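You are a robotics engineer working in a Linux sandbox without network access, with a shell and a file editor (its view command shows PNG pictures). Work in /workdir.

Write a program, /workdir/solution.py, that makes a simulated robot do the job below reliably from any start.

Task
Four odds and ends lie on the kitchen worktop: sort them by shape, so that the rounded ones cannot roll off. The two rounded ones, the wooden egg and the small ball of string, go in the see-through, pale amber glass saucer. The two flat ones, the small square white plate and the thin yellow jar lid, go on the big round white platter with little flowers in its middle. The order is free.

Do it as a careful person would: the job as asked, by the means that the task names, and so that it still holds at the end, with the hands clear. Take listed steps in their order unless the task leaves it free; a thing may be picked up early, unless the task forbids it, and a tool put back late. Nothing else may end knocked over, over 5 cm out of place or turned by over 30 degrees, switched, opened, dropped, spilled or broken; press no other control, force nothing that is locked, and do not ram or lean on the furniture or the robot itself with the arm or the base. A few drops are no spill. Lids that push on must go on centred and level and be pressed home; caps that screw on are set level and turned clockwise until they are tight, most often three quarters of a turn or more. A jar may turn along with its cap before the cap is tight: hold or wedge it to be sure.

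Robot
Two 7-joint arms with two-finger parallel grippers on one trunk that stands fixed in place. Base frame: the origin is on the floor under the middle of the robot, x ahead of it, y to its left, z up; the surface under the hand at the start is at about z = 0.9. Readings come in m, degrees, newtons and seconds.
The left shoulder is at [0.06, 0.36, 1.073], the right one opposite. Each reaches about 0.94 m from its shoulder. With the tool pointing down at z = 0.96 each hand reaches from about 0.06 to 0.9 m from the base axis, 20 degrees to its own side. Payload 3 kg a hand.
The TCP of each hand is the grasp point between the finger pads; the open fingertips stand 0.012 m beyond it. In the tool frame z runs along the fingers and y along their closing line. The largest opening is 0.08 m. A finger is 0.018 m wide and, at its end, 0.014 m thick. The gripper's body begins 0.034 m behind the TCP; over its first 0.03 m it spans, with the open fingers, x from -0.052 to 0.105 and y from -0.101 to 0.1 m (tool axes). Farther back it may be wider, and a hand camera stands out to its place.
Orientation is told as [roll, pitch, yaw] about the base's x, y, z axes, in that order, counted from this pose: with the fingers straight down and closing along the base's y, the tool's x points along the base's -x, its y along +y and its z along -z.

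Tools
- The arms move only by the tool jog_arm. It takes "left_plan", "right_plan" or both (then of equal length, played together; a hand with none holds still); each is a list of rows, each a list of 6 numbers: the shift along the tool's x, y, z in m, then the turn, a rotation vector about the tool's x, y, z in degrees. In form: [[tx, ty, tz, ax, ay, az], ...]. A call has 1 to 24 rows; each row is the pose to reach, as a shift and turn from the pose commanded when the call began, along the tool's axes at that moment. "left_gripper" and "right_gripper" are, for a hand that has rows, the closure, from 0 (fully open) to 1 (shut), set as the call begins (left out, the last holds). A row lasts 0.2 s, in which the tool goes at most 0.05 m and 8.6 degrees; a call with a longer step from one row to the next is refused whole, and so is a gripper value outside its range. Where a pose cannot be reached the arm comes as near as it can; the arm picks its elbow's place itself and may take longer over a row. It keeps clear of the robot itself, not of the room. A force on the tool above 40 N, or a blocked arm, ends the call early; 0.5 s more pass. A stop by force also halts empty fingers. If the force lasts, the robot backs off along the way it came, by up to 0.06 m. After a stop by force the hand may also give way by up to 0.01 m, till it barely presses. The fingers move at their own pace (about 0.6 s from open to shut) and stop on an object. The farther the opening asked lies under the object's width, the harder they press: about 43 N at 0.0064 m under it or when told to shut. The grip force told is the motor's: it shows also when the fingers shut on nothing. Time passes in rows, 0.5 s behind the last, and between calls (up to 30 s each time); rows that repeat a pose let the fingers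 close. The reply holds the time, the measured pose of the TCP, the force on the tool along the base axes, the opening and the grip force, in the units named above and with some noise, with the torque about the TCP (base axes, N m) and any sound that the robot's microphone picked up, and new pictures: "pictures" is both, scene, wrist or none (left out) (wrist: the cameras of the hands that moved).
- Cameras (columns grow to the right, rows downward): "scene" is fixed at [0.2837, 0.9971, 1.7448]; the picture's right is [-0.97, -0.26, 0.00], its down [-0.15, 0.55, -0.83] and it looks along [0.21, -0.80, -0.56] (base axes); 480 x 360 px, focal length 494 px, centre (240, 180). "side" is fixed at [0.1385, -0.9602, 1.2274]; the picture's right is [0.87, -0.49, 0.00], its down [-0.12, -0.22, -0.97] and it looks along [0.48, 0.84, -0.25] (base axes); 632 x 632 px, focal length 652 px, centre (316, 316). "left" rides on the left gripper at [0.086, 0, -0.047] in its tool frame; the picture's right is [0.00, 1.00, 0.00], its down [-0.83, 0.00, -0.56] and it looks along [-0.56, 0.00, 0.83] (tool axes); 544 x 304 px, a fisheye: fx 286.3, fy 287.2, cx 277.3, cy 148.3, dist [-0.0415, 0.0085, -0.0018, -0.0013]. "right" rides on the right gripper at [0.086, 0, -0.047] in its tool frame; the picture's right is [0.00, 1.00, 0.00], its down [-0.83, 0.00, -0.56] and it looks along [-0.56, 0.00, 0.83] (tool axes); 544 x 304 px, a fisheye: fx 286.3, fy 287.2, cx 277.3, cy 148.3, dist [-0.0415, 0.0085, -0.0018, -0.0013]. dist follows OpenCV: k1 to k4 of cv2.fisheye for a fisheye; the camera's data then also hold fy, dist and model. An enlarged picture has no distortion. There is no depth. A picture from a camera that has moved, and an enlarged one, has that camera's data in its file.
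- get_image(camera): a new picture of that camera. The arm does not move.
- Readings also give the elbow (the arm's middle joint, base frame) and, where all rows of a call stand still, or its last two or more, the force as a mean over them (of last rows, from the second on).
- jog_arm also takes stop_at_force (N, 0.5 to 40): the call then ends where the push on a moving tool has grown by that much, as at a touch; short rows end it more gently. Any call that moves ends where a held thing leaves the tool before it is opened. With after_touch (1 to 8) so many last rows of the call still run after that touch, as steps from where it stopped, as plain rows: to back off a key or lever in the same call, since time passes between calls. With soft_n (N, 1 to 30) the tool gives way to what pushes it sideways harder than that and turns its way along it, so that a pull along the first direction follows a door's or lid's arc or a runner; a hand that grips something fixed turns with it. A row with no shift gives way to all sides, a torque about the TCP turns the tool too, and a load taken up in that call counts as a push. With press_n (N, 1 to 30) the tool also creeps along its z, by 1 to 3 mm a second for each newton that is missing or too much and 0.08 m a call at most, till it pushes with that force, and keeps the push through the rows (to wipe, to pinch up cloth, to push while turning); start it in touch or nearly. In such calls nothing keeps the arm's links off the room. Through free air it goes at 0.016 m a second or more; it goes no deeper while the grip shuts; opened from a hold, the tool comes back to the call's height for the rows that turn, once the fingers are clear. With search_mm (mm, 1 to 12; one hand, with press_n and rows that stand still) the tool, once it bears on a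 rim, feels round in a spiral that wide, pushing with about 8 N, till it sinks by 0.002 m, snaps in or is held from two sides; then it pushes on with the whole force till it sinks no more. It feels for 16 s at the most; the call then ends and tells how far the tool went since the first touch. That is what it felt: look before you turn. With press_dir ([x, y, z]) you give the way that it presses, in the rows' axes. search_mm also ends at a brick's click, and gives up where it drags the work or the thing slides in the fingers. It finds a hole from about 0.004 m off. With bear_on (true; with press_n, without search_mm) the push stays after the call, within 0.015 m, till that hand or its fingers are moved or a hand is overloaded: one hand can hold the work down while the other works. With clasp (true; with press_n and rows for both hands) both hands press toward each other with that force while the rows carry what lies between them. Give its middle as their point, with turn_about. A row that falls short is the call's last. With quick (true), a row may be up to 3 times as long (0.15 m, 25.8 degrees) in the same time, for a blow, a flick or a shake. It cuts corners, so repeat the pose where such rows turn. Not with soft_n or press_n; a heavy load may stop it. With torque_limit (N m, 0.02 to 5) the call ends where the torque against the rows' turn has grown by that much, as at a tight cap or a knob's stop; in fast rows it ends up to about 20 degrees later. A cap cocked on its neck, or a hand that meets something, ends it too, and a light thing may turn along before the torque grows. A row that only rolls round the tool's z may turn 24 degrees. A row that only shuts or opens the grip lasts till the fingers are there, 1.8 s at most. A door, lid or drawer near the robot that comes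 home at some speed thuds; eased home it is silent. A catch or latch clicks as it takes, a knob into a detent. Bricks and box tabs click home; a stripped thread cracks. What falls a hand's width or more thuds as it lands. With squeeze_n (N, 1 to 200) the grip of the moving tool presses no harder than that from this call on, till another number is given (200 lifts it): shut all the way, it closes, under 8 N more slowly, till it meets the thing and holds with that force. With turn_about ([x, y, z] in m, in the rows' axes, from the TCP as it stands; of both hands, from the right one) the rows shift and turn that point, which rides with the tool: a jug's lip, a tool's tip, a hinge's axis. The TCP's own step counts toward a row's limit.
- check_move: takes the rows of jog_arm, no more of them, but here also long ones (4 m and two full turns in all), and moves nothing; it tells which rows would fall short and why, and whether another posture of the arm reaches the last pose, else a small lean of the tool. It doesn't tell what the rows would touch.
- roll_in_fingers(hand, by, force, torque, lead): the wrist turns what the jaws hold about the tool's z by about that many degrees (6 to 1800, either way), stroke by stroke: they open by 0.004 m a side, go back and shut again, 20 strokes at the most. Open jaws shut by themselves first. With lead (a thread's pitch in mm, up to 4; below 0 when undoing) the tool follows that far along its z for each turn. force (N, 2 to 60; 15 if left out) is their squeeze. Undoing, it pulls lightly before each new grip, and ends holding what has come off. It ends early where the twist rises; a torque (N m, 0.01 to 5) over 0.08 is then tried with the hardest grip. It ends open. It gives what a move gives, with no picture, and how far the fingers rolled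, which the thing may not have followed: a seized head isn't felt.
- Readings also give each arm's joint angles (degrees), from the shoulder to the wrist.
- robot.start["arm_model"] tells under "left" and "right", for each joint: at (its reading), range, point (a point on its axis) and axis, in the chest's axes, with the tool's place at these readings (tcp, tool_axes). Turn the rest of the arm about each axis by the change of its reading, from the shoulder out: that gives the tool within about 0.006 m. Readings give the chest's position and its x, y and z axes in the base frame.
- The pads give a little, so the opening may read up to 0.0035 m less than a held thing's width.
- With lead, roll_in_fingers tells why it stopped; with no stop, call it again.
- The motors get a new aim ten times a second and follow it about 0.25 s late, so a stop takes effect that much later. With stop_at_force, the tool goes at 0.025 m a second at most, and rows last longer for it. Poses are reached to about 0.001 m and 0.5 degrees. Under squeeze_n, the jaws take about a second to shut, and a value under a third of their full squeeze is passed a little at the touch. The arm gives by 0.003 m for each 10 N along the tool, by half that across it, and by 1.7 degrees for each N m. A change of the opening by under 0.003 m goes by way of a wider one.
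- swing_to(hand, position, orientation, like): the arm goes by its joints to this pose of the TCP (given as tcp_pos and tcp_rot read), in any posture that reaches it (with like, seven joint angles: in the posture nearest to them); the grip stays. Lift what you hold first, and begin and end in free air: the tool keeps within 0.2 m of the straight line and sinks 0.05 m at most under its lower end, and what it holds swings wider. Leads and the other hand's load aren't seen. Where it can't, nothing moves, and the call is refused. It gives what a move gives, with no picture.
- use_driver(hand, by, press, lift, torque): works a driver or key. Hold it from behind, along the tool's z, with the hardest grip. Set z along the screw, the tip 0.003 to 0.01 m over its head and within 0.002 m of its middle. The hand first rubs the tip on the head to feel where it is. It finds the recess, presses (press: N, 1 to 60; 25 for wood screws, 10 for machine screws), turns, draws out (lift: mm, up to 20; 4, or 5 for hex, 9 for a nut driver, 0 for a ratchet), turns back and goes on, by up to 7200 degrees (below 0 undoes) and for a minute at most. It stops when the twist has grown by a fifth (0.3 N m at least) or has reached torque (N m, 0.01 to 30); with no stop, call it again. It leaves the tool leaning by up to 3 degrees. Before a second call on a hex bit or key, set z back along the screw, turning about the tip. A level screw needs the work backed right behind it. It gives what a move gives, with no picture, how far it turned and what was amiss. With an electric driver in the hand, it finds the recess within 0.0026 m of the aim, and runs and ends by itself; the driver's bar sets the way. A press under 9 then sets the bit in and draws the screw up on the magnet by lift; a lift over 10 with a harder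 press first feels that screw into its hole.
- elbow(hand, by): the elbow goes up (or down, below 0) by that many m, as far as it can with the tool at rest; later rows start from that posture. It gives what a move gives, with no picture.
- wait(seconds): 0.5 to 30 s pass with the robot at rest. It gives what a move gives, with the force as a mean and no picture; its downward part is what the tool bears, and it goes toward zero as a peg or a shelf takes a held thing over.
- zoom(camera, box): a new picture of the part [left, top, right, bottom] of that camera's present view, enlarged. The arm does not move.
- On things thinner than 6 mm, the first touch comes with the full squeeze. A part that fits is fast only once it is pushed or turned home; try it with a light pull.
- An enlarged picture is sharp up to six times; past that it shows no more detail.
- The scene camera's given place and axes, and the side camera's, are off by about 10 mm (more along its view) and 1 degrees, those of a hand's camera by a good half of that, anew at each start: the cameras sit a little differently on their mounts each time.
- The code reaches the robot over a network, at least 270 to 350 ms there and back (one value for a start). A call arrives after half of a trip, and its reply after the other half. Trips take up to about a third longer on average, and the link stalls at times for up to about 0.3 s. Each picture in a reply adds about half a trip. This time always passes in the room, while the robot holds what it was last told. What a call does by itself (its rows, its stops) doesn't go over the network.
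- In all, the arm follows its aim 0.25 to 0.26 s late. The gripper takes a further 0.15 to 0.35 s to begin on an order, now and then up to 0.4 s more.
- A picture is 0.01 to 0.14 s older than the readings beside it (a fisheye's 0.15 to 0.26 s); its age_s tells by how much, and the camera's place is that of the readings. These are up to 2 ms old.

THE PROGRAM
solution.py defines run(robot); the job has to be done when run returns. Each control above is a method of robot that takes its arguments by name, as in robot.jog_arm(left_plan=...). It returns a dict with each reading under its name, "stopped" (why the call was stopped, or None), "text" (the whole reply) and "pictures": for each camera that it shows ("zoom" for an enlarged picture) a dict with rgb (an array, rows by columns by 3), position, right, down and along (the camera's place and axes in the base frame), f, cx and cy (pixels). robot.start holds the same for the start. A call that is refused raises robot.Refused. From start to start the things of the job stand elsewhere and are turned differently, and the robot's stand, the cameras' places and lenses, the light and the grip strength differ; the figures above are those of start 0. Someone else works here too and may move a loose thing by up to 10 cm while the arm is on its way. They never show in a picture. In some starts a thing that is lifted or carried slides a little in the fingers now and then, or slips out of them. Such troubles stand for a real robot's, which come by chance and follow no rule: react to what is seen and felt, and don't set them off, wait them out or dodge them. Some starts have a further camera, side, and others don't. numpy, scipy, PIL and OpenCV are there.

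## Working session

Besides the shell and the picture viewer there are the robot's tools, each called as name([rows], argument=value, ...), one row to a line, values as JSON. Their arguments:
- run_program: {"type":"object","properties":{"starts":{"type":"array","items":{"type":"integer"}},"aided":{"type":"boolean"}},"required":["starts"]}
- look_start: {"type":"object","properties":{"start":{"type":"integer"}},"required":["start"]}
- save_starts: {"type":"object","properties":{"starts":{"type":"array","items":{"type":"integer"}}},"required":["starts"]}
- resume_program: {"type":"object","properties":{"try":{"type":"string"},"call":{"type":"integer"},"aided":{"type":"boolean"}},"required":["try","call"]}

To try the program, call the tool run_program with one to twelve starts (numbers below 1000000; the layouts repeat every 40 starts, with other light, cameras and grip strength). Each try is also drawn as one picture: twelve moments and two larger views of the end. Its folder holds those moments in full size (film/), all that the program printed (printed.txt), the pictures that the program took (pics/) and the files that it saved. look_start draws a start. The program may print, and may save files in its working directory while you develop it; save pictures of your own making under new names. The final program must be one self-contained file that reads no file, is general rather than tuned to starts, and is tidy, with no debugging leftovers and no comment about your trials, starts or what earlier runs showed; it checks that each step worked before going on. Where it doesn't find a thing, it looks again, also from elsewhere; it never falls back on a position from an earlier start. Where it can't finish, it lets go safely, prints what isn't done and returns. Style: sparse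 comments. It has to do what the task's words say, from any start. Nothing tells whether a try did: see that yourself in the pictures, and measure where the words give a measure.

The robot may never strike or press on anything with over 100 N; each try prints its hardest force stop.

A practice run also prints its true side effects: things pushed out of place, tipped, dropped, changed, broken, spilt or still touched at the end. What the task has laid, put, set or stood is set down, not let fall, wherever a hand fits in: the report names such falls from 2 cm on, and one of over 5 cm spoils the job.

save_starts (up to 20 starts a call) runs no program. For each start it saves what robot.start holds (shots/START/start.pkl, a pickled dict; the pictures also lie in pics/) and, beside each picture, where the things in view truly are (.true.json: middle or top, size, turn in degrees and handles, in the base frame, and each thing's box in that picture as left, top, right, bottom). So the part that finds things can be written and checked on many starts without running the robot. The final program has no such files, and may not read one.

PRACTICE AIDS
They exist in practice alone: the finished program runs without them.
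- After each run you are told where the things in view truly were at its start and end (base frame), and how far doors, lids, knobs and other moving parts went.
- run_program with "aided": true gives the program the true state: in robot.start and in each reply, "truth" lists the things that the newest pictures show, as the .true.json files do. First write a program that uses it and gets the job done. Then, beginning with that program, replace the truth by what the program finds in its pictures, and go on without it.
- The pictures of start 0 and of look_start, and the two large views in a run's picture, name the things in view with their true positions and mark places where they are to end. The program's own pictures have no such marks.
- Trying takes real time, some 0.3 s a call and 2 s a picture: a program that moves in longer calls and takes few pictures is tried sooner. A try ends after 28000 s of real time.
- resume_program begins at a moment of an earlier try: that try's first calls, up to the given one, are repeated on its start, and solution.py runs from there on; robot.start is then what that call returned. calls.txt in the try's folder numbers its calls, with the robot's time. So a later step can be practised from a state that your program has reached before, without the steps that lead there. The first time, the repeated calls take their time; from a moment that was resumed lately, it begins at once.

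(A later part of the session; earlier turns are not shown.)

run_program(starts=[200,201,202,203,204,205,206,207,208,209])

```text
start 200: the program ran to its end; ended at 410 s after 217 calls; force stops 0; side effects: none; picture: runs/029_start200/film.png
truly, at the start (base frame, m): darning egg middle [0.78, -0.189, 0.92], turned 176.0 degrees; amber glass saucer middle [0.606, -0.021, 0.911], turned 14.0 degrees; small ball of kitchen string middle [0.911, -0.317, 0.921], turned -14.0 degrees; pulp tray middle [0.6, -0.21, 0.905], turned 180.0 degrees; floral cake platter middle [0.703, -0.428, 0.911], turned 180.0 degrees; spare jar lid middle [0.575, 0.299, 0.905], turned -11.0 degrees; upturned steel saucepan middle [0.519, -0.663, 0.962], turned 156.0 degrees; dishwasher programme dial middle [0.539, -0.429, 0.782], turned to 0.0 degrees (shut 0.0, open 210.0); murex shell middle [0.858, 0.015, 0.963], turned -118.0 degrees
truly, at the end (base frame, m): darning egg middle [0.638, -0.087, 0.925], turned 161.0 degrees; amber glass saucer middle [0.629, -0.107, 0.911], turned 17.0 degrees; small ball of kitchen string middle [0.595, -0.123, 0.926], turned 30.0 degrees; pulp tray middle [0.699, -0.468, 0.911], turned 180.0 degrees; floral cake platter middle [0.703, -0.428, 0.911], turned 180.0 degrees; spare jar lid middle [0.702, -0.37, 0.911], turned 33.0 degrees; cheese cube middle [0.66, 0.44, 0.919], turned 162.0 degrees; upturned steel saucepan middle [0.519, -0.663, 0.962], turned 156.0 degrees; cheese saucer middle [0.64, 0.57, 0.907], turned -90.0 degrees; cheese grater crank middle [0.737, 0.555, 1.042], turned to -0.1 degrees (shut 0.0, open 360.0); dishwasher programme dial middle [0.539, -0.429, 0.782], turned to 0.0 degrees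 (shut 0.0, open 210.0); left tilt-out flap middle [0.265, -0.563, 0.787], turned to -0.0 degrees (shut 0.0, open 40.0); cheese cube middle [0.71, 0.44, 0.919], turned -171.0 degrees; small cheese board middle [0.71, 0.44, 0.904], turned -90.0 degrees; washing machine start button middle [0.544, 0.294, 0.772], slid to -0.0 (shut 0.0, open 0.004)
truly, parts that move: dishwasher programme dial turns from 0 (shut) to 210 (open) degrees: 0 at the start, 0 to 0 on the way, 0 at the end; left tilt-out flap turns from 0 (shut) to 40 (open) degrees: -0 at the start, -0 to -0 on the way, -0 at the end; washing machine programme dial turns from 0 (shut) to 210 (open) degrees: -0 at the start, -0 to -0 on the way, -0 at the end; washing machine temperature dial turns from 0 (shut) to 210 (open) degrees: -0 at the start, -0 to -0 on the way, -0 at the end; washing machine spin dial turns from 0 (shut) to 90 (open) degrees: -0 at the start, -0 to -0 on the way, -0 at the end; cheese grater crank turns from 0 (shut) to 360 (open) degrees: -0.1 at the start, -0.1 to -0.1 on the way, -0.1 at the end; washing machine start button slides from 0 (shut) to 4 (open) mm: -0 at the start, -0 to -0 on the way, -0 at the end; dishwasher load dial turns from 0 (shut) to 90 (open) degrees: 0 at the start, 0 to 0 on the way, 0 at the end
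Done: the square plate lies in its place, the platter.
Done: the yellow lid lies in its place, the platter.
Done: the wooden egg lies in its place, the glass saucer.
Done: the ball of string lies in its place, the glass saucer.

start 201: the program ran to its end; ended at 405 s after 204 calls; force stops 0; side effects: none; picture: runs/029_start201/film.png
truly, at the start (base frame, m): darning egg middle [0.45, 0.336, 0.92], turned 136.0 degrees; amber glass saucer middle [0.382, 0.467, 0.911], turned -52.0 degrees; small ball of kitchen string middle [0.711, 0.428, 0.921], turned -96.0 degrees; pulp tray middle [0.573, 0.276, 0.905], turned -135.0 degrees; floral cake platter middle [0.8, 0.194, 0.911], turned -135.0 degrees; spare jar lid middle [0.315, 0.638, 0.905], turned -170.0 degrees; washing machine programme dial middle [0.35, 0.413, 0.772], turned to -0.0 degrees (shut 0.0, open 210.0); washing machine temperature dial middle [0.283, 0.48, 0.774], turned to -0.0 degrees (shut 0.0, open 210.0); murex shell middle [0.596, 0.618, 0.963], turned -73.0 degrees; dishwasher start button middle [0.451, 0.318, 0.755], slid to -0.0 (shut 0.0, open 0.004); dishwasher load dial middle [0.487, 0.276, 0.768], turned to 0.0 degrees (shut 0.0, open 90.0); washing machine spin dial middle [0.23, 0.533, 0.774], turned to -0.0 degrees (shut 0.0, open 90.0); wicker table mat middle [0.59, 0.64, 0.904], turned -135.0 degrees; dishwasher programme dial middle [0.685, 0.078, 0.782], turned to 0.0 degrees (shut 0.0, open 210.0); left tilt-out flap middle [0.586, -0.21, 0.787], turned to -0.0 degrees (shut 0.0, open 40.0); upturned steel saucepan middle [0.836, -0.102, 0.962], turned -159.0 degrees
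truly, at the end (base frame, m): darning egg middle [0.397, 0.481, 0.925], turned 136.0 degrees; amber glass saucer middle [0.382, 0.467, 0.911], turned -52.0 degrees; small ball of kitchen string middle [0.35, 0.452, 0.926], turned -81.0 degrees; pulp tray middle [0.837, 0.197, 0.911], turned -178.0 degrees; floral cake platter middle [0.8, 0.194, 0.911], turned -135.0 degrees; spare jar lid middle [0.741, 0.194, 0.911], turned 145.0 degrees; murex shell middle [0.596, 0.618, 0.963], turned -73.0 degrees; washing machine programme dial middle [0.35, 0.413, 0.772], turned to -0.0 degrees (shut 0.0, open 210.0); washing machine temperature dial middle [0.283, 0.48, 0.774], turned to -0.0 degrees (shut 0.0, open 210.0); right tilt-out flap middle [0.249, -0.546, 0.787], turned to -0.0 degrees (shut 0.0, open 40.0); wicker table mat middle [0.59, 0.64, 0.904], turned -135.0 degrees; dishwasher start button middle [0.451, 0.318, 0.755], slid to -0.0 (shut 0.0, open 0.004); dishwasher load dial middle [0.487, 0.276, 0.768], turned to 0.0 degrees (shut 0.0, open 90.0); washing machine spin dial middle [0.23, 0.533, 0.774], turned to -0.0 degrees (shut 0.0, open 90.0)
truly, parts that move: washing machine programme dial turns from 0 (shut) to 210 (open) degrees: -0 at the start, -0 to -0 on the way, -0 at the end; washing machine temperature dial turns from 0 (shut) to 210 (open) degrees: -0 at the start, -0 to -0 on the way, -0 at the end; dishwasher start button slides from 0 (shut) to 4 (open) mm: -0 at the start, -0 to -0 on the way, -0 at the end; dishwasher load dial turns from 0 (shut) to 90 (open) degrees: 0 at the start, 0 to 0 on the way, 0 at the end; washing machine spin dial turns from 0 (shut) to 90 (open) degrees: -0 at the start, -0 to -0 on the way, -0 at the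 end; dishwasher programme dial turns from 0 (shut) to 210 (open) degrees: 0 at the start, 0 to 0 on the way, 0 at the end; left tilt-out flap turns from 0 (shut) to 40 (open) degrees: -0 at the start, -0 to -0 on the way, -0 at the end; washing machine start button slides from 0 (shut) to 4 (open) mm: -0 at the start, -0 to -0 on the way, -0 at the end
Setback: the square plate is not in the fingers.
Done: the square plate lies in its place, the platter.
Done: the yellow lid lies in its place, the platter.
Done: the wooden egg lies in its place, the glass saucer.
Done: the ball of string lies in its place, the glass saucer.

start 202: the program ran to its end; ended at 465 s after 233 calls; force stops 0; side effects: darning egg tipped; picture: runs/029_start202/film.png
truly, at the start (base frame, m): darning egg middle [0.778, -0.207, 0.92], turned 45.0 degrees; amber glass saucer middle [0.626, -0.01, 0.911], turned -103.0 degrees; small ball of kitchen string middle [0.895, -0.313, 0.921], turned -69.0 degrees; pulp tray middle [0.639, -0.204, 0.905], turned 105.0 degrees; floral cake platter middle [0.703, -0.428, 0.911], turned -180.0 degrees; spare jar lid middle [0.682, 0.282, 0.905], turned -1.0 degrees; dishwasher programme dial middle [0.539, -0.429, 0.782], turned to 0.0 degrees (shut 0.0, open 210.0); murex shell middle [0.858, 0.016, 0.963], turned -118.0 degrees; upturned steel saucepan middle [0.52, -0.663, 0.962], turned 156.0 degrees; wicker table mat middle [0.87, 0.035, 0.904], turned -180.0 degrees; dishwasher load dial middle [0.539, -0.149, 0.768], turned to 0.0 degrees (shut 0.0, open 90.0); washing machine programme dial middle [0.539, 0.044, 0.772], turned to -0.0 degrees (shut 0.0, open 210.0); washing machine temperature dial middle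 [0.539, 0.139, 0.774], turned to -0.0 degrees (shut 0.0, open 210.0)
truly, at the end (base frame, m): darning egg middle [0.619, 0.007, 0.925], turned -156.0 degrees; amber glass saucer middle [0.626, -0.01, 0.911], turned -103.0 degrees; small ball of kitchen string middle [0.659, -0.025, 0.926], turned -69.0 degrees; pulp tray middle [0.702, -0.467, 0.911], turned 90.0 degrees; floral cake platter middle [0.703, -0.428, 0.911], turned 180.0 degrees; spare jar lid middle [0.7, -0.372, 0.911], turned 24.0 degrees; cheese cube middle [0.66, 0.44, 0.919], turned 162.0 degrees; upturned steel saucepan middle [0.52, -0.663, 0.962], turned 156.0 degrees; cheese saucer middle [0.64, 0.57, 0.907], turned -90.0 degrees; dishwasher programme dial middle [0.539, -0.429, 0.782], turned to 0.0 degrees (shut 0.0, open 210.0); cheese grater crank middle [0.737, 0.555, 1.042], turned to -0.1 degrees (shut 0.0, open 360.0); left tilt-out flap middle [0.266, -0.563, 0.787], turned to -0.0 degrees (shut 0.0, open 40.0); cheese cube middle [0.71, 0.44, 0.919], turned -171.0 degrees; small cheese board middle [0.71, 0.44, 0.904], turned -90.0 degrees
truly, parts that move: dishwasher programme dial turns from 0 (shut) to 210 (open) degrees: 0 at the start, 0 to 0 on the way, 0 at the end; dishwasher load dial turns from 0 (shut) to 90 (open) degrees: 0 at the start, 0 to 0 on the way, 0 at the end; washing machine programme dial turns from 0 (shut) to 210 (open) degrees: -0 at the start, -0 to -0 on the way, -0 at the end; washing machine temperature dial turns from 0 (shut) to 210 (open) degrees: -0 at the start, -0 to -0 on the way, -0 at the end; washing machine spin dial turns from 0 (shut) to 90 (open) degrees: -0 at the start, -0 to -0 on the way, -0 at the end; left tilt-out flap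 turns from 0 (shut) to 40 (open) degrees: -0 at the start, -0 to -0 on the way, -0 at the end; cheese grater crank turns from 0 (shut) to 360 (open) degrees: -0.1 at the start, -0.1 to -0.1 on the way, -0.1 at the end; washing machine start button slides from 0 (shut) to 4 (open) mm: -0 at the start, -0 to -0 on the way, -0 at the end
Setback: the right arm did not get through: stopped in row 11 (right hand): the held thing left the tool; the commanded pose is now the measured one.
Done: the square plate lies in its place, the platter.
Done: the yellow lid lies in its place, the platter.
Done: the wooden egg lies in its place, the glass saucer.
Done: the ball of string lies in its place, the glass saucer.

start 203: the program ran to its end; ended at 474 s after 221 calls; force stops 0; side effects: none; picture: runs/029_start203/film.png
truly, at the start (base frame, m): darning egg middle [0.761, -0.202, 0.92], turned 42.0 degrees; amber glass saucer middle [0.6, -0.06, 0.911], turned -2.0 degrees; small ball of kitchen string middle [0.834, -0.192, 0.921], turned 73.0 degrees; pulp tray middle [0.6, -0.21, 0.905], turned -180.0 degrees; floral cake platter middle [0.703, -0.428, 0.911], turned -180.0 degrees; spare jar lid middle [0.645, 0.207, 0.905], turned 35.0 degrees; upturned steel saucepan middle [0.52, -0.663, 0.962], turned 156.0 degrees; dishwasher programme dial middle [0.539, -0.429, 0.782], turned to 0.0 degrees (shut 0.0, open 210.0); honey dipper middle [0.869, -0.555, 1.087], turned -140.0 degrees; murex shell middle [0.858, 0.016, 0.963], turned -118.0 degrees
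truly, at the end (base frame, m): darning egg middle [0.618, -0.068, 0.925], turned 56.0 degrees; amber glass saucer middle [0.6, -0.06, 0.911], turned -2.0 degrees; small ball of kitchen string middle [0.567, -0.075, 0.926], turned 44.0 degrees; pulp tray middle [0.701, -0.382, 0.913], turned -180.0 degrees; floral cake platter middle [0.703, -0.428, 0.911], turned 180.0 degrees; spare jar lid middle [0.681, -0.481, 0.911], turned 65.0 degrees; cheese cube middle [0.66, 0.44, 0.919], turned 162.0 degrees; upturned steel saucepan middle [0.52, -0.663, 0.962], turned 156.0 degrees; cheese saucer middle [0.64, 0.57, 0.907], turned -90.0 degrees; cheese grater crank middle [0.737, 0.555, 1.042], turned to -0.1 degrees (shut 0.0, open 360.0); dishwasher programme dial middle [0.539, -0.429, 0.782], turned to 0.0 degrees (shut 0.0, open 210.0); cheese cube middle [0.71, 0.44, 0.919], turned -171.0 degrees; left tilt-out flap middle [0.266, -0.563, 0.787], turned to -0.0 degrees (shut 0.0, open 40.0); small cheese board middle [0.71, 0.44, 0.904], turned -90.0 degrees
truly, parts that move: dishwasher programme dial turns from 0 (shut) to 210 (open) degrees: 0 at the start, 0 to 0 on the way, 0 at the end; left tilt-out flap turns from 0 (shut) to 40 (open) degrees: -0 at the start, -0 to -0 on the way, -0 at the end; washing machine programme dial turns from 0 (shut) to 210 (open) degrees: -0 at the start, -0 to -0 on the way, -0 at the end; washing machine temperature dial turns from 0 (shut) to 210 (open) degrees: -0 at the start, -0 to -0 on the way, -0 at the end; washing machine spin dial turns from 0 (shut) to 90 (open) degrees: -0 at the start, -0 to -0 on the way, -0 at the end; cheese grater crank turns from 0 (shut) to 360 (open) degrees: -0.1 at the start, -0.1 to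 -0.1 on the way, -0.1 at the end; washing machine start button slides from 0 (shut) to 4 (open) mm: -0 at the start, -0 to -0 on the way, -0 at the end; dishwasher load dial turns from 0 (shut) to 90 (open) degrees: 0 at the start, 0 to 0 on the way, 0 at the end
Done: the square plate lies in its place, the platter.
Done: the yellow lid lies in its place, the platter.
Done: the wooden egg lies in its place, the glass saucer.
Done: the ball of string lies in its place, the glass saucer.

start 204: the program ran to its end; ended at 386 s after 198 calls; force stops 0; side effects: none; picture: runs/029_start204/film.png
truly, at the start (base frame, m): darning egg middle [0.735, -0.214, 0.92], turned -50.0 degrees; amber glass saucer middle [0.609, 0.001, 0.911], turned -82.0 degrees; small ball of kitchen string middle [0.837, -0.215, 0.921], turned -47.0 degrees; pulp tray middle [0.622, -0.214, 0.905], turned -176.0 degrees; floral cake platter middle [0.703, -0.428, 0.911], turned 180.0 degrees; spare jar lid middle [0.649, 0.296, 0.905], turned 53.0 degrees; murex shell middle [0.858, 0.015, 0.963], turned -118.0 degrees; wicker table mat middle [0.87, 0.035, 0.904], turned 180.0 degrees; cheese cube middle [0.66, 0.44, 0.919], turned 162.0 degrees; cheese cube middle [0.71, 0.44, 0.919], turned -171.0 degrees; dishwasher programme dial middle [0.539, -0.429, 0.782], turned to 0.0 degrees (shut 0.0, open 210.0); small cheese board middle [0.71, 0.44, 0.904], turned -90.0 degrees; dishwasher load dial middle [0.539, -0.149, 0.768], turned to 0.0 degrees (shut 0.0, open 90.0); cheese cube middle [0.76, 0.44, 0.919], turned 171.0 degrees; washing machine temperature dial middle [0.539, 0.139, 0.774], turned to -0.0 degrees (shut 0.0, open 210.0); washing machine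 spin dial middle [0.539, 0.214, 0.774], turned to -0.0 degrees (shut 0.0, open 90.0)
truly, at the end (base frame, m): darning egg middle [0.615, 0.009, 0.925], turned -50.0 degrees; amber glass saucer middle [0.609, 0.001, 0.911], turned -82.0 degrees; small ball of kitchen string middle [0.622, -0.036, 0.926], turned -122.0 degrees; pulp tray middle [0.7, -0.466, 0.911], turned -177.0 degrees; floral cake platter middle [0.703, -0.428, 0.911], turned 180.0 degrees; spare jar lid middle [0.702, -0.37, 0.911], turned 83.0 degrees; cheese cube middle [0.66, 0.44, 0.919], turned 162.0 degrees; upturned steel saucepan middle [0.519, -0.663, 0.962], turned 156.0 degrees; cheese saucer middle [0.64, 0.57, 0.907], turned -90.0 degrees; cheese grater crank middle [0.737, 0.555, 1.042], turned to -0.1 degrees (shut 0.0, open 360.0); dishwasher programme dial middle [0.539, -0.429, 0.782], turned to 0.0 degrees (shut 0.0, open 210.0); left tilt-out flap middle [0.265, -0.563, 0.787], turned to -0.0 degrees (shut 0.0, open 40.0); cheese cube middle [0.71, 0.44, 0.919], turned -171.0 degrees; small cheese board middle [0.71, 0.44, 0.904], turned -90.0 degrees
truly, parts that move: dishwasher programme dial turns from 0 (shut) to 210 (open) degrees: 0 at the start, 0 to 0 on the way, 0 at the end; dishwasher load dial turns from 0 (shut) to 90 (open) degrees: 0 at the start, 0 to 0 on the way, 0 at the end; washing machine temperature dial turns from 0 (shut) to 210 (open) degrees: -0 at the start, -0 to -0 on the way, -0 at the end; washing machine spin dial turns from 0 (shut) to 90 (open) degrees: -0 at the start, -0 to -0 on the way, -0 at the end; cheese grater crank turns from 0 (shut) to 360 (open) degrees: -0.1 at the start, -0.1 to -0.1 on the way, -0.1 at the end; left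 tilt-out flap turns from 0 (shut) to 40 (open) degrees: -0 at the start, -0 to -0 on the way, -0 at the end; washing machine programme dial turns from 0 (shut) to 210 (open) degrees: -0 at the start, -0 to -0 on the way, -0 at the end; washing machine start button slides from 0 (shut) to 4 (open) mm: -0 at the start, -0 to -0 on the way, -0 at the end
Done: the square plate lies in its place, the platter.
Done: the yellow lid lies in its place, the platter.
Done: the wooden egg lies in its place, the glass saucer.
Done: the ball of string lies in its place, the glass saucer.

start 205: the program ran to its end; ended at 343 s after 181 calls; force stops 0; side effects: none; picture: runs/029_start205/film.png
truly, at the start (base frame, m): darning egg middle [0.763, -0.236, 0.92], turned -97.0 degrees; amber glass saucer middle [0.67, -0.05, 0.911], turned -9.0 degrees; small ball of kitchen string middle [0.919, -0.237, 0.921], turned -101.0 degrees; pulp tray middle [0.65, -0.26, 0.905], turned -180.0 degrees; floral cake platter middle [0.753, -0.478, 0.911], turned -180.0 degrees; spare jar lid middle [0.657, 0.104, 0.905], turned -108.0 degrees; murex shell middle [0.908, -0.034, 0.963], turned -118.0 degrees; cheese cube middle [0.71, 0.39, 0.919], turned 162.0 degrees; cheese cube middle [0.76, 0.39, 0.919], turned -171.0 degrees; wicker table mat middle [0.92, -0.015, 0.904], turned -180.0 degrees; small cheese board middle [0.76, 0.39, 0.904], turned -90.0 degrees; washing machine temperature dial middle [0.589, 0.089, 0.774], turned to -0.0 degrees (shut 0.0, open 210.0); cheese cube middle [0.81, 0.39, 0.919], turned 171.0 degrees; washing machine spin dial middle [0.589, 0.164, 0.774], turned to -0.0 degrees (shut 0.0, open 90.0); washing machine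 programme dial middle [0.589, -0.006, 0.772], turned to -0.0 degrees (shut 0.0, open 210.0); washing machine start button middle [0.594, 0.244, 0.772], slid to -0.0 (shut 0.0, open 0.004)
truly, at the end (base frame, m): darning egg middle [0.687, -0.042, 0.925], turned -67.0 degrees; amber glass saucer middle [0.67, -0.05, 0.911], turned -9.0 degrees; small ball of kitchen string middle [0.638, -0.063, 0.926], turned -86.0 degrees; pulp tray middle [0.753, -0.515, 0.911], turned -180.0 degrees; floral cake platter middle [0.753, -0.478, 0.911], turned 180.0 degrees; spare jar lid middle [0.752, -0.419, 0.911], turned -63.0 degrees; cheese cube middle [0.71, 0.39, 0.919], turned 162.0 degrees; cheese saucer middle [0.69, 0.52, 0.907], turned -90.0 degrees; left tilt-out flap middle [0.316, -0.613, 0.787], turned to -0.0 degrees (shut 0.0, open 40.0)
truly, parts that move: washing machine temperature dial turns from 0 (shut) to 210 (open) degrees: -0 at the start, -0 to -0 on the way, -0 at the end; washing machine spin dial turns from 0 (shut) to 90 (open) degrees: -0 at the start, -0 to -0 on the way, -0 at the end; washing machine programme dial turns from 0 (shut) to 210 (open) degrees: -0 at the start, -0 to -0 on the way, -0 at the end; washing machine start button slides from 0 (shut) to 4 (open) mm: -0 at the start, -0 to -0 on the way, -0 at the end; cheese grater crank turns from 0 (shut) to 360 (open) degrees: -0.1 at the start, -0.1 to -0.1 on the way, -0.1 at the end; left tilt-out flap turns from 0 (shut) to 40 (open) degrees: -0 at the start, -0 to -0 on the way, -0 at the end; dishwasher programme dial turns from 0 (shut) to 210 (open) degrees: 0 at the start, 0 to 0 on the way, 0 at the end; dishwasher load dial turns from 0 (shut) to 90 (open) degrees: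 0 at the start, 0 to 0 on the way, 0 at the end
Done: the square plate lies in its place, the platter.
Done: the yellow lid lies in its place, the platter.
Done: the wooden egg lies in its place, the glass saucer.
Done: the ball of string lies in its place, the glass saucer.

start 206: the program ran to its end; ended at 464 s after 217 calls; force stops 0; side effects: none; picture: runs/029_start206/film.png
truly, at the start (base frame, m): darning egg middle [0.702, -0.216, 0.92], turned 153.0 degrees; amber glass saucer middle [0.612, -0.043, 0.911], turned 173.0 degrees; small ball of kitchen string middle [0.891, -0.35, 0.921], turned 94.0 degrees; pulp tray middle [0.6, -0.21, 0.905], turned -180.0 degrees; floral cake platter middle [0.703, -0.428, 0.911], turned -180.0 degrees; spare jar lid middle [0.572, 0.13, 0.905], turned 27.0 degrees; upturned steel saucepan middle [0.52, -0.663, 0.962], turned 156.0 degrees; honey dipper middle [0.869, -0.555, 1.087], turned -140.0 degrees; washing machine programme dial middle [0.539, 0.044, 0.772], turned to -0.0 degrees (shut 0.0, open 210.0); washing machine temperature dial middle [0.539, 0.139, 0.774], turned to -0.0 degrees (shut 0.0, open 210.0); pottery dove middle [0.9, -0.62, 1.118], turned -138.0 degrees; dishwasher programme dial middle [0.539, -0.429, 0.782], turned to 0.0 degrees (shut 0.0, open 210.0); washing machine spin dial middle [0.539, 0.214, 0.774], turned to -0.0 degrees (shut 0.0, open 90.0); dishwasher start button middle [0.544, -0.094, 0.755], slid to -0.0 (shut 0.0, open 0.004)
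truly, at the end (base frame, m): darning egg middle [0.619, -0.024, 0.925], turned 153.0 degrees; amber glass saucer middle [0.612, -0.043, 0.911], turned 173.0 degrees; small ball of kitchen string middle [0.599, -0.076, 0.926], turned 105.0 degrees; pulp tray middle [0.737, -0.426, 0.911], turned 180.0 degrees; floral cake platter middle [0.703, -0.428, 0.911], turned -180.0 degrees; spare jar lid middle [0.635, -0.429, 0.911], turned -19.0 degrees; cheese cube middle [0.66, 0.44, 0.919], turned 162.0 degrees; upturned steel saucepan middle [0.52, -0.663, 0.962], turned 156.0 degrees; cheese saucer middle [0.64, 0.57, 0.907], turned -90.0 degrees; dishwasher programme dial middle [0.539, -0.429, 0.782], turned to 0.0 degrees (shut 0.0, open 210.0); cheese grater crank middle [0.737, 0.555, 1.042], turned to -0.1 degrees (shut 0.0, open 360.0); left tilt-out flap middle [0.266, -0.563, 0.787], turned to -0.0 degrees (shut 0.0, open 40.0); cheese cube middle [0.71, 0.44, 0.919], turned -171.0 degrees; small cheese board middle [0.71, 0.44, 0.904], turned -90.0 degrees
truly, parts that move: washing machine programme dial turns from 0 (shut) to 210 (open) degrees: -0 at the start, -0 to -0 on the way, -0 at the end; washing machine temperature dial turns from 0 (shut) to 210 (open) degrees: -0 at the start, -0 to -0 on the way, -0 at the end; dishwasher programme dial turns from 0 (shut) to 210 (open) degrees: 0 at the start, 0 to 0 on the way, 0 at the end; washing machine spin dial turns from 0 (shut) to 90 (open) degrees: -0 at the start, -0 to -0 on the way, -0 at the end; dishwasher start button slides from 0 (shut) to 4 (open) mm: -0 at the start, -0 to -0 on the way, -0 at the end; left tilt-out flap turns from 0 (shut) to 40 (open) degrees: -0 at the start, -0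 to -0 on the way, -0 at the end; cheese grater crank turns from 0 (shut) to 360 (open) degrees: -0.1 at the start, -0.1 to -0.1 on the way, -0.1 at the end; washing machine start button slides from 0 (shut) to 4 (open) mm: -0 at the start, -0 to -0 on the way, -0 at the end
Setback: the right arm did not get through: stopped in row 13 (right hand): the held thing left the tool; the commanded pose is now the measured one.
Done: the square plate lies in its place, the platter.
Done: the yellow lid lies in its place, the platter.
Done: the wooden egg lies in its place, the glass saucer.
Done: the ball of string lies in its place, the glass saucer.

start 207: the program ran to its end; ended at 385 s after 201 calls; force stops 0; side effects: none; picture: runs/029_start207/film.png
truly, at the start (base frame, m): darning egg middle [0.722, -0.209, 0.92], turned -18.0 degrees; amber glass saucer middle [0.609, -0.024, 0.911], turned -53.0 degrees; small ball of kitchen string middle [0.801, -0.189, 0.921], turned 53.0 degrees; pulp tray middle [0.6, -0.21, 0.905], turned -180.0 degrees; floral cake platter middle [0.703, -0.428, 0.911], turned -180.0 degrees; spare jar lid middle [0.64, 0.236, 0.905], turned -148.0 degrees; dishwasher programme dial middle [0.539, -0.429, 0.782], turned to 0.0 degrees (shut 0.0, open 210.0); honey dipper middle [0.869, -0.555, 1.087], turned -140.0 degrees; upturned steel saucepan middle [0.52, -0.663, 0.962], turned 156.0 degrees; dishwasher load dial middle [0.539, -0.149, 0.768], turned to 0.0 degrees (shut 0.0, open 90.0); washing machine programme dial middle [0.539, 0.044, 0.772], turned to -0.0 degrees (shut 0.0, open 210.0); washing machine temperature dial middle [0.539, 0.139, 0.774], turned to -0.0 degrees (shut 0.0, open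 210.0)
truly, at the end (base frame, m): darning egg middle [0.619, -0.005, 0.925], turned -18.0 degrees; amber glass saucer middle [0.609, -0.024, 0.911], turned -53.0 degrees; small ball of kitchen string middle [0.586, -0.049, 0.926], turned 68.0 degrees; pulp tray middle [0.702, -0.468, 0.911], turned -180.0 degrees; floral cake platter middle [0.703, -0.428, 0.911], turned -180.0 degrees; spare jar lid middle [0.701, -0.37, 0.911], turned -103.0 degrees; cheese cube middle [0.66, 0.44, 0.919], turned 162.0 degrees; upturned steel saucepan middle [0.52, -0.663, 0.962], turned 156.0 degrees; cheese saucer middle [0.64, 0.57, 0.907], turned -90.0 degrees; dishwasher programme dial middle [0.539, -0.429, 0.782], turned to 0.0 degrees (shut 0.0, open 210.0); cheese grater crank middle [0.737, 0.555, 1.042], turned to -0.1 degrees (shut 0.0, open 360.0); left tilt-out flap middle [0.266, -0.563, 0.787], turned to -0.0 degrees (shut 0.0, open 40.0); cheese cube middle [0.71, 0.44, 0.919], turned -171.0 degrees; small cheese board middle [0.71, 0.44, 0.904], turned -90.0 degrees
truly, parts that move: dishwasher programme dial turns from 0 (shut) to 210 (open) degrees: 0 at the start, 0 to 0 on the way, 0 at the end; dishwasher load dial turns from 0 (shut) to 90 (open) degrees: 0 at the start, 0 to 0 on the way, 0 at the end; washing machine programme dial turns from 0 (shut) to 210 (open) degrees: -0 at the start, -0 to -0 on the way, -0 at the end; washing machine temperature dial turns from 0 (shut) to 210 (open) degrees: -0 at the start, -0 to -0 on the way, -0 at the end; washing machine spin dial turns from 0 (shut) to 90 (open) degrees: -0 at the start, -0 to -0 on the way, -0 at the end; left tilt-out flap turns from 0 (shut) to 40 (open) degrees: -0 at the start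, -0 to -0 on the way, -0 at the end; cheese grater crank turns from 0 (shut) to 360 (open) degrees: -0.1 at the start, -0.1 to -0.1 on the way, -0.1 at the end; washing machine start button slides from 0 (shut) to 4 (open) mm: -0 at the start, -0 to -0 on the way, -0 at the end
Done: the square plate lies in its place, the platter.
Done: the yellow lid lies in its place, the platter.
Done: the wooden egg lies in its place, the glass saucer.
Done: the ball of string lies in its place, the glass saucer.

start 208: the program ran to its end; ended at 537 s after 261 calls; force stops 0; side effects: none; picture: runs/029_start208/film.png
truly, at the start (base frame, m): darning egg middle [0.85, -0.218, 0.92], turned -114.0 degrees; amber glass saucer middle [0.633, -0.063, 0.911], turned 180.0 degrees; small ball of kitchen string middle [0.899, -0.342, 0.921], turned 107.0 degrees; pulp tray middle [0.6, -0.21, 0.905], turned 180.0 degrees; floral cake platter middle [0.703, -0.428, 0.911], turned 180.0 degrees; spare jar lid middle [0.662, 0.318, 0.905], turned -16.0 degrees; murex shell middle [0.858, 0.015, 0.963], turned -118.0 degrees; washing machine temperature dial middle [0.539, 0.139, 0.774], turned to -0.0 degrees (shut 0.0, open 210.0); washing machine programme dial middle [0.539, 0.044, 0.772], turned to -0.0 degrees (shut 0.0, open 210.0); washing machine spin dial middle [0.539, 0.214, 0.774], turned to -0.0 degrees (shut 0.0, open 90.0); wicker table mat middle [0.87, 0.035, 0.904], turned 180.0 degrees; cheese cube middle [0.66, 0.44, 0.919], turned 162.0 degrees; washing machine start button middle [0.544, 0.294, 0.772], slid to -0.0 (shut 0.0, open 0.004); dishwasher programme dial middle [0.539, -0.429, 0.782], turned to 0.0 degrees (shut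 0.0, open 210.0); cheese cube middle [0.71, 0.44, 0.919], turned -171.0 degrees; small cheese board middle [0.71, 0.44, 0.904], turned -90.0 degrees
truly, at the end (base frame, m): darning egg middle [0.649, -0.052, 0.925], turned -128.0 degrees; amber glass saucer middle [0.635, -0.064, 0.911], turned 179.0 degrees; small ball of kitchen string middle [0.605, -0.079, 0.926], turned 167.0 degrees; pulp tray middle [0.702, -0.391, 0.911], turned 180.0 degrees; floral cake platter middle [0.703, -0.428, 0.911], turned 180.0 degrees; spare jar lid middle [0.703, -0.487, 0.911], turned 29.0 degrees; cheese cube middle [0.66, 0.44, 0.919], turned 162.0 degrees; upturned steel saucepan middle [0.519, -0.663, 0.962], turned 156.0 degrees; cheese saucer middle [0.64, 0.57, 0.907], turned -90.0 degrees; dishwasher programme dial middle [0.539, -0.429, 0.782], turned to 0.0 degrees (shut 0.0, open 210.0); cheese grater crank middle [0.737, 0.555, 1.042], turned to -0.1 degrees (shut 0.0, open 360.0); left tilt-out flap middle [0.265, -0.563, 0.787], turned to -0.0 degrees (shut 0.0, open 40.0); cheese cube middle [0.71, 0.44, 0.919], turned -171.0 degrees; small cheese board middle [0.71, 0.44, 0.904], turned -90.0 degrees
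truly, parts that move: washing machine temperature dial turns from 0 (shut) to 210 (open) degrees: -0 at the start, -0 to -0 on the way, -0 at the end; washing machine programme dial turns from 0 (shut) to 210 (open) degrees: -0 at the start, -0 to -0 on the way, -0 at the end; washing machine spin dial turns from 0 (shut) to 90 (open) degrees: -0 at the start, -0 to -0 on the way, -0 at the end; washing machine start button slides from 0 (shut) to 4 (open) mm: -0 at the start, -0 to -0 on the way, -0 at the end; dishwasher programme dial turns from 0 (shut) to 210 (open) degrees: 0 at the start, 0 to 0 on the way, 0 at the end; left tilt-out flap turns from 0 (shut) to 40 (open) degrees: -0 at the start, -0 to -0 on the way, -0 at the end; cheese grater crank turns from 0 (shut) to 360 (open) degrees: -0.1 at the start, -0.1 to -0.1 on the way, -0.1 at the end; dishwasher load dial turns from 0 (shut) to 90 (open) degrees: 0 at the start, 0 to 0 on the way, 0 at the end
Setback: the wooden egg is no longer where it was.
Done: the square plate lies in its place, the platter.
Done: the yellow lid lies in its place, the platter.
Done: the wooden egg lies in its place, the glass saucer.
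Done: the ball of string lies in its place, the glass saucer.

start 209: the program ran to its end; ended at 438 s after 215 calls; force stops 0; side effects: none; picture: runs/029_start209/film.png
truly, at the start (base frame, m): darning egg middle [0.698, -0.251, 0.92], turned 16.0 degrees; amber glass saucer middle [0.633, -0.113, 0.911], turned 180.0 degrees; small ball of kitchen string middle [0.87, -0.232, 0.921], turned 55.0 degrees; pulp tray middle [0.6, -0.26, 0.905], turned -180.0 degrees; floral cake platter middle [0.703, -0.478, 0.911], turned -180.0 degrees; spare jar lid middle [0.58, 0.239, 0.905], turned -7.0 degrees; cheese cube middle [0.66, 0.39, 0.919], turned 162.0 degrees; cheese cube middle [0.71, 0.39, 0.919], turned -171.0 degrees; murex shell middle [0.858, -0.034, 0.963], turned -118.0 degrees; cheese cube middle [0.76, 0.39, 0.919], turned 171.0 degrees; small cheese board middle [0.71, 0.39, 0.904], turned -90.0 degrees; wicker table mat middle [0.87, -0.015, 0.904], turned -180.0 degrees; cheese grater crank middle [0.737, 0.505, 1.042], turned to -0.1 degrees (shut 0.0, open 360.0); dishwasher programme dial middle [0.539, -0.479, 0.782], turned to 0.0 degrees (shut 0.0, open 210.0); washing machine spin dial middle [0.539, 0.164, 0.774], turned to -0.0 degrees (shut 0.0, open 90.0); washing machine temperature dial middle [0.539, 0.089, 0.774], turned to -0.0 degrees (shut 0.0, open 210.0)
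truly, at the end (base frame, m): darning egg middle [0.64, -0.092, 0.925], turned -14.0 degrees; amber glass saucer middle [0.633, -0.113, 0.911], turned -180.0 degrees; small ball of kitchen string middle [0.609, -0.134, 0.926], turned 130.0 degrees; pulp tray middle [0.704, -0.439, 0.911], turned 180.0 degrees; floral cake platter middle [0.703, -0.478, 0.911], turned -180.0 degrees; spare jar lid middle [0.681, -0.53, 0.911], turned 24.0 degrees; cheese cube middle [0.66, 0.39, 0.919], turned 162.0 degrees; cheese saucer middle [0.64, 0.52, 0.907], turned -90.0 degrees; cheese grater crank middle [0.737, 0.505, 1.042], turned to -0.1 degrees (shut 0.0, open 360.0); cheese cube middle [0.71, 0.39, 0.919], turned -171.0 degrees; upturned steel saucepan middle [0.52, -0.713, 0.962], turned 156.0 degrees; dishwasher programme dial middle [0.539, -0.479, 0.782], turned to 0.0 degrees (shut 0.0, open 210.0); small cheese board middle [0.71, 0.39, 0.904], turned -90.0 degrees
truly, parts that move: cheese grater crank turns from 0 (shut) to 360 (open) degrees: -0.1 at the start, -0.1 to -0.1 on the way, -0.1 at the end; dishwasher programme dial turns from 0 (shut) to 210 (open) degrees: 0 at the start, 0 to 0 on the way, 0 at the end; washing machine spin dial turns from 0 (shut) to 90 (open) degrees: -0 at the start, -0 to -0 on the way, -0 at the end; washing machine temperature dial turns from 0 (shut) to 210 (open) degrees: -0 at the start, -0 to -0 on the way, -0 at the end; washing machine start button slides from 0 (shut) to 4 (open) mm: -0 at the start, -0 to -0 on the way, -0 at the end; detergent drawer slides from 0 (shut) to 150 (open) mm: 0 at the start, 0 to 0 on the way, 0 at the end; dishwasher load dial turns from 0 (shut) to 90 (open) degrees: 0 at the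 start, 0 to 0 on the way, 0 at the end; dishwasher start button slides from 0 (shut) to 4 (open) mm: -0 at the start, -0 to -0 on the way, -0 at the end
Done: the square plate lies in its place, the platter.
Done: the yellow lid lies in its place, the platter.
Done: the wooden egg lies in its place, the glass saucer.
Done: the ball of string lies in its place, the glass saucer.
```

```bash
cd /workdir; ls runs/029_start202 runs/029_start202/film; grep -n "left the tool" -B3 -A3 runs/029_start202/calls.txt | cut -c1-220; python3 - <<'EOF'
import numpy as np
R={200:((.638,-.087),(.629,-.107),(.595,-.123),(.699,-.468),(.703,-.428),(.702,-.37)),
201:((.397,.481),(.382,.467),(.35,.452),(.837,.197),(.8,.194),(.741,.194)),
202:((.619,.007),(.626,-.01),(.659,-.025),(.702,-.467),(.703,-.428),(.7,-.372)),
203:((.618,-.068),(.6,-.06),(.567,-.075),(.701,-.382),(.703,-.428),(.681,-.481)),
204:((.615,.009),(.609,.001),(.622,-.036),(.7,-.466),(.703,-.428),(.702,-.37)),
205:((.687,-.042),(.67,-.05),(.638,-.063),(.753,-.515),(.753,-.478),(.752,-.419)),
206:((.619,-.024),(.612,-.043),(.599,-.076),(.737,-.426),(.703,-.428),(.635,-.429)),
207:((.619,-.005),(.609,-.024),(.586,-.049),(.702,-.468),(.703,-.428),(.701,-.37)),
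208:((.649,-.052),(.635,-.064),(.605,-.079),(.702,-.391),(.703,-.428),(.703,-.487)),
209:((.64,-.092),(.633,-.113),(.609,-.134),(.704,-.439),(.703,-.478),(.681,-.53))}
print('mm from the dish middle (saucer radius 78, platter 148)')
for k,(e,s,b,p,P,l) in R.items():
    d=lambda a,b:round(1000*np.hypot(a[0]-b[0],a[1]-b[1]))
    print(k,'egg',d(e,s),'ball',d(b,s),'plate',d(p,P),'lid',d(l,P))
EOF
```

```text
runs/029_start202:
calls.txt
film
film.png
pics
printed.txt
solution.py

runs/029_start202/film:
00_0s.png
01_26s.png
02_60s.png
03_89s.png
04_116s.png
05_138s.png
06_174s.png
07_209s.png
08_260s.png
09_329s.png
10_390s.png
11_465s.png
mm from the dish middle (saucer radius 78, platter 148)
200 egg 22 ball 38 plate 40 lid 58
201 egg 21 ball 35 plate 37 lid 59
202 egg 18 ball 36 plate 39 lid 56
203 egg 20 ball 36 plate 46 lid 57
204 egg 10 ball 39 plate 38 lid 58
205 egg 19 ball 35 plate 37 lid 59
206 egg 20 ball 35 plate 34 lid 68
207 egg 21 ball 34 plate 40 lid 58
208 egg 18 ball 34 plate 37 lid 59
209 egg 22 ball 32 plate 39 lid 56
```

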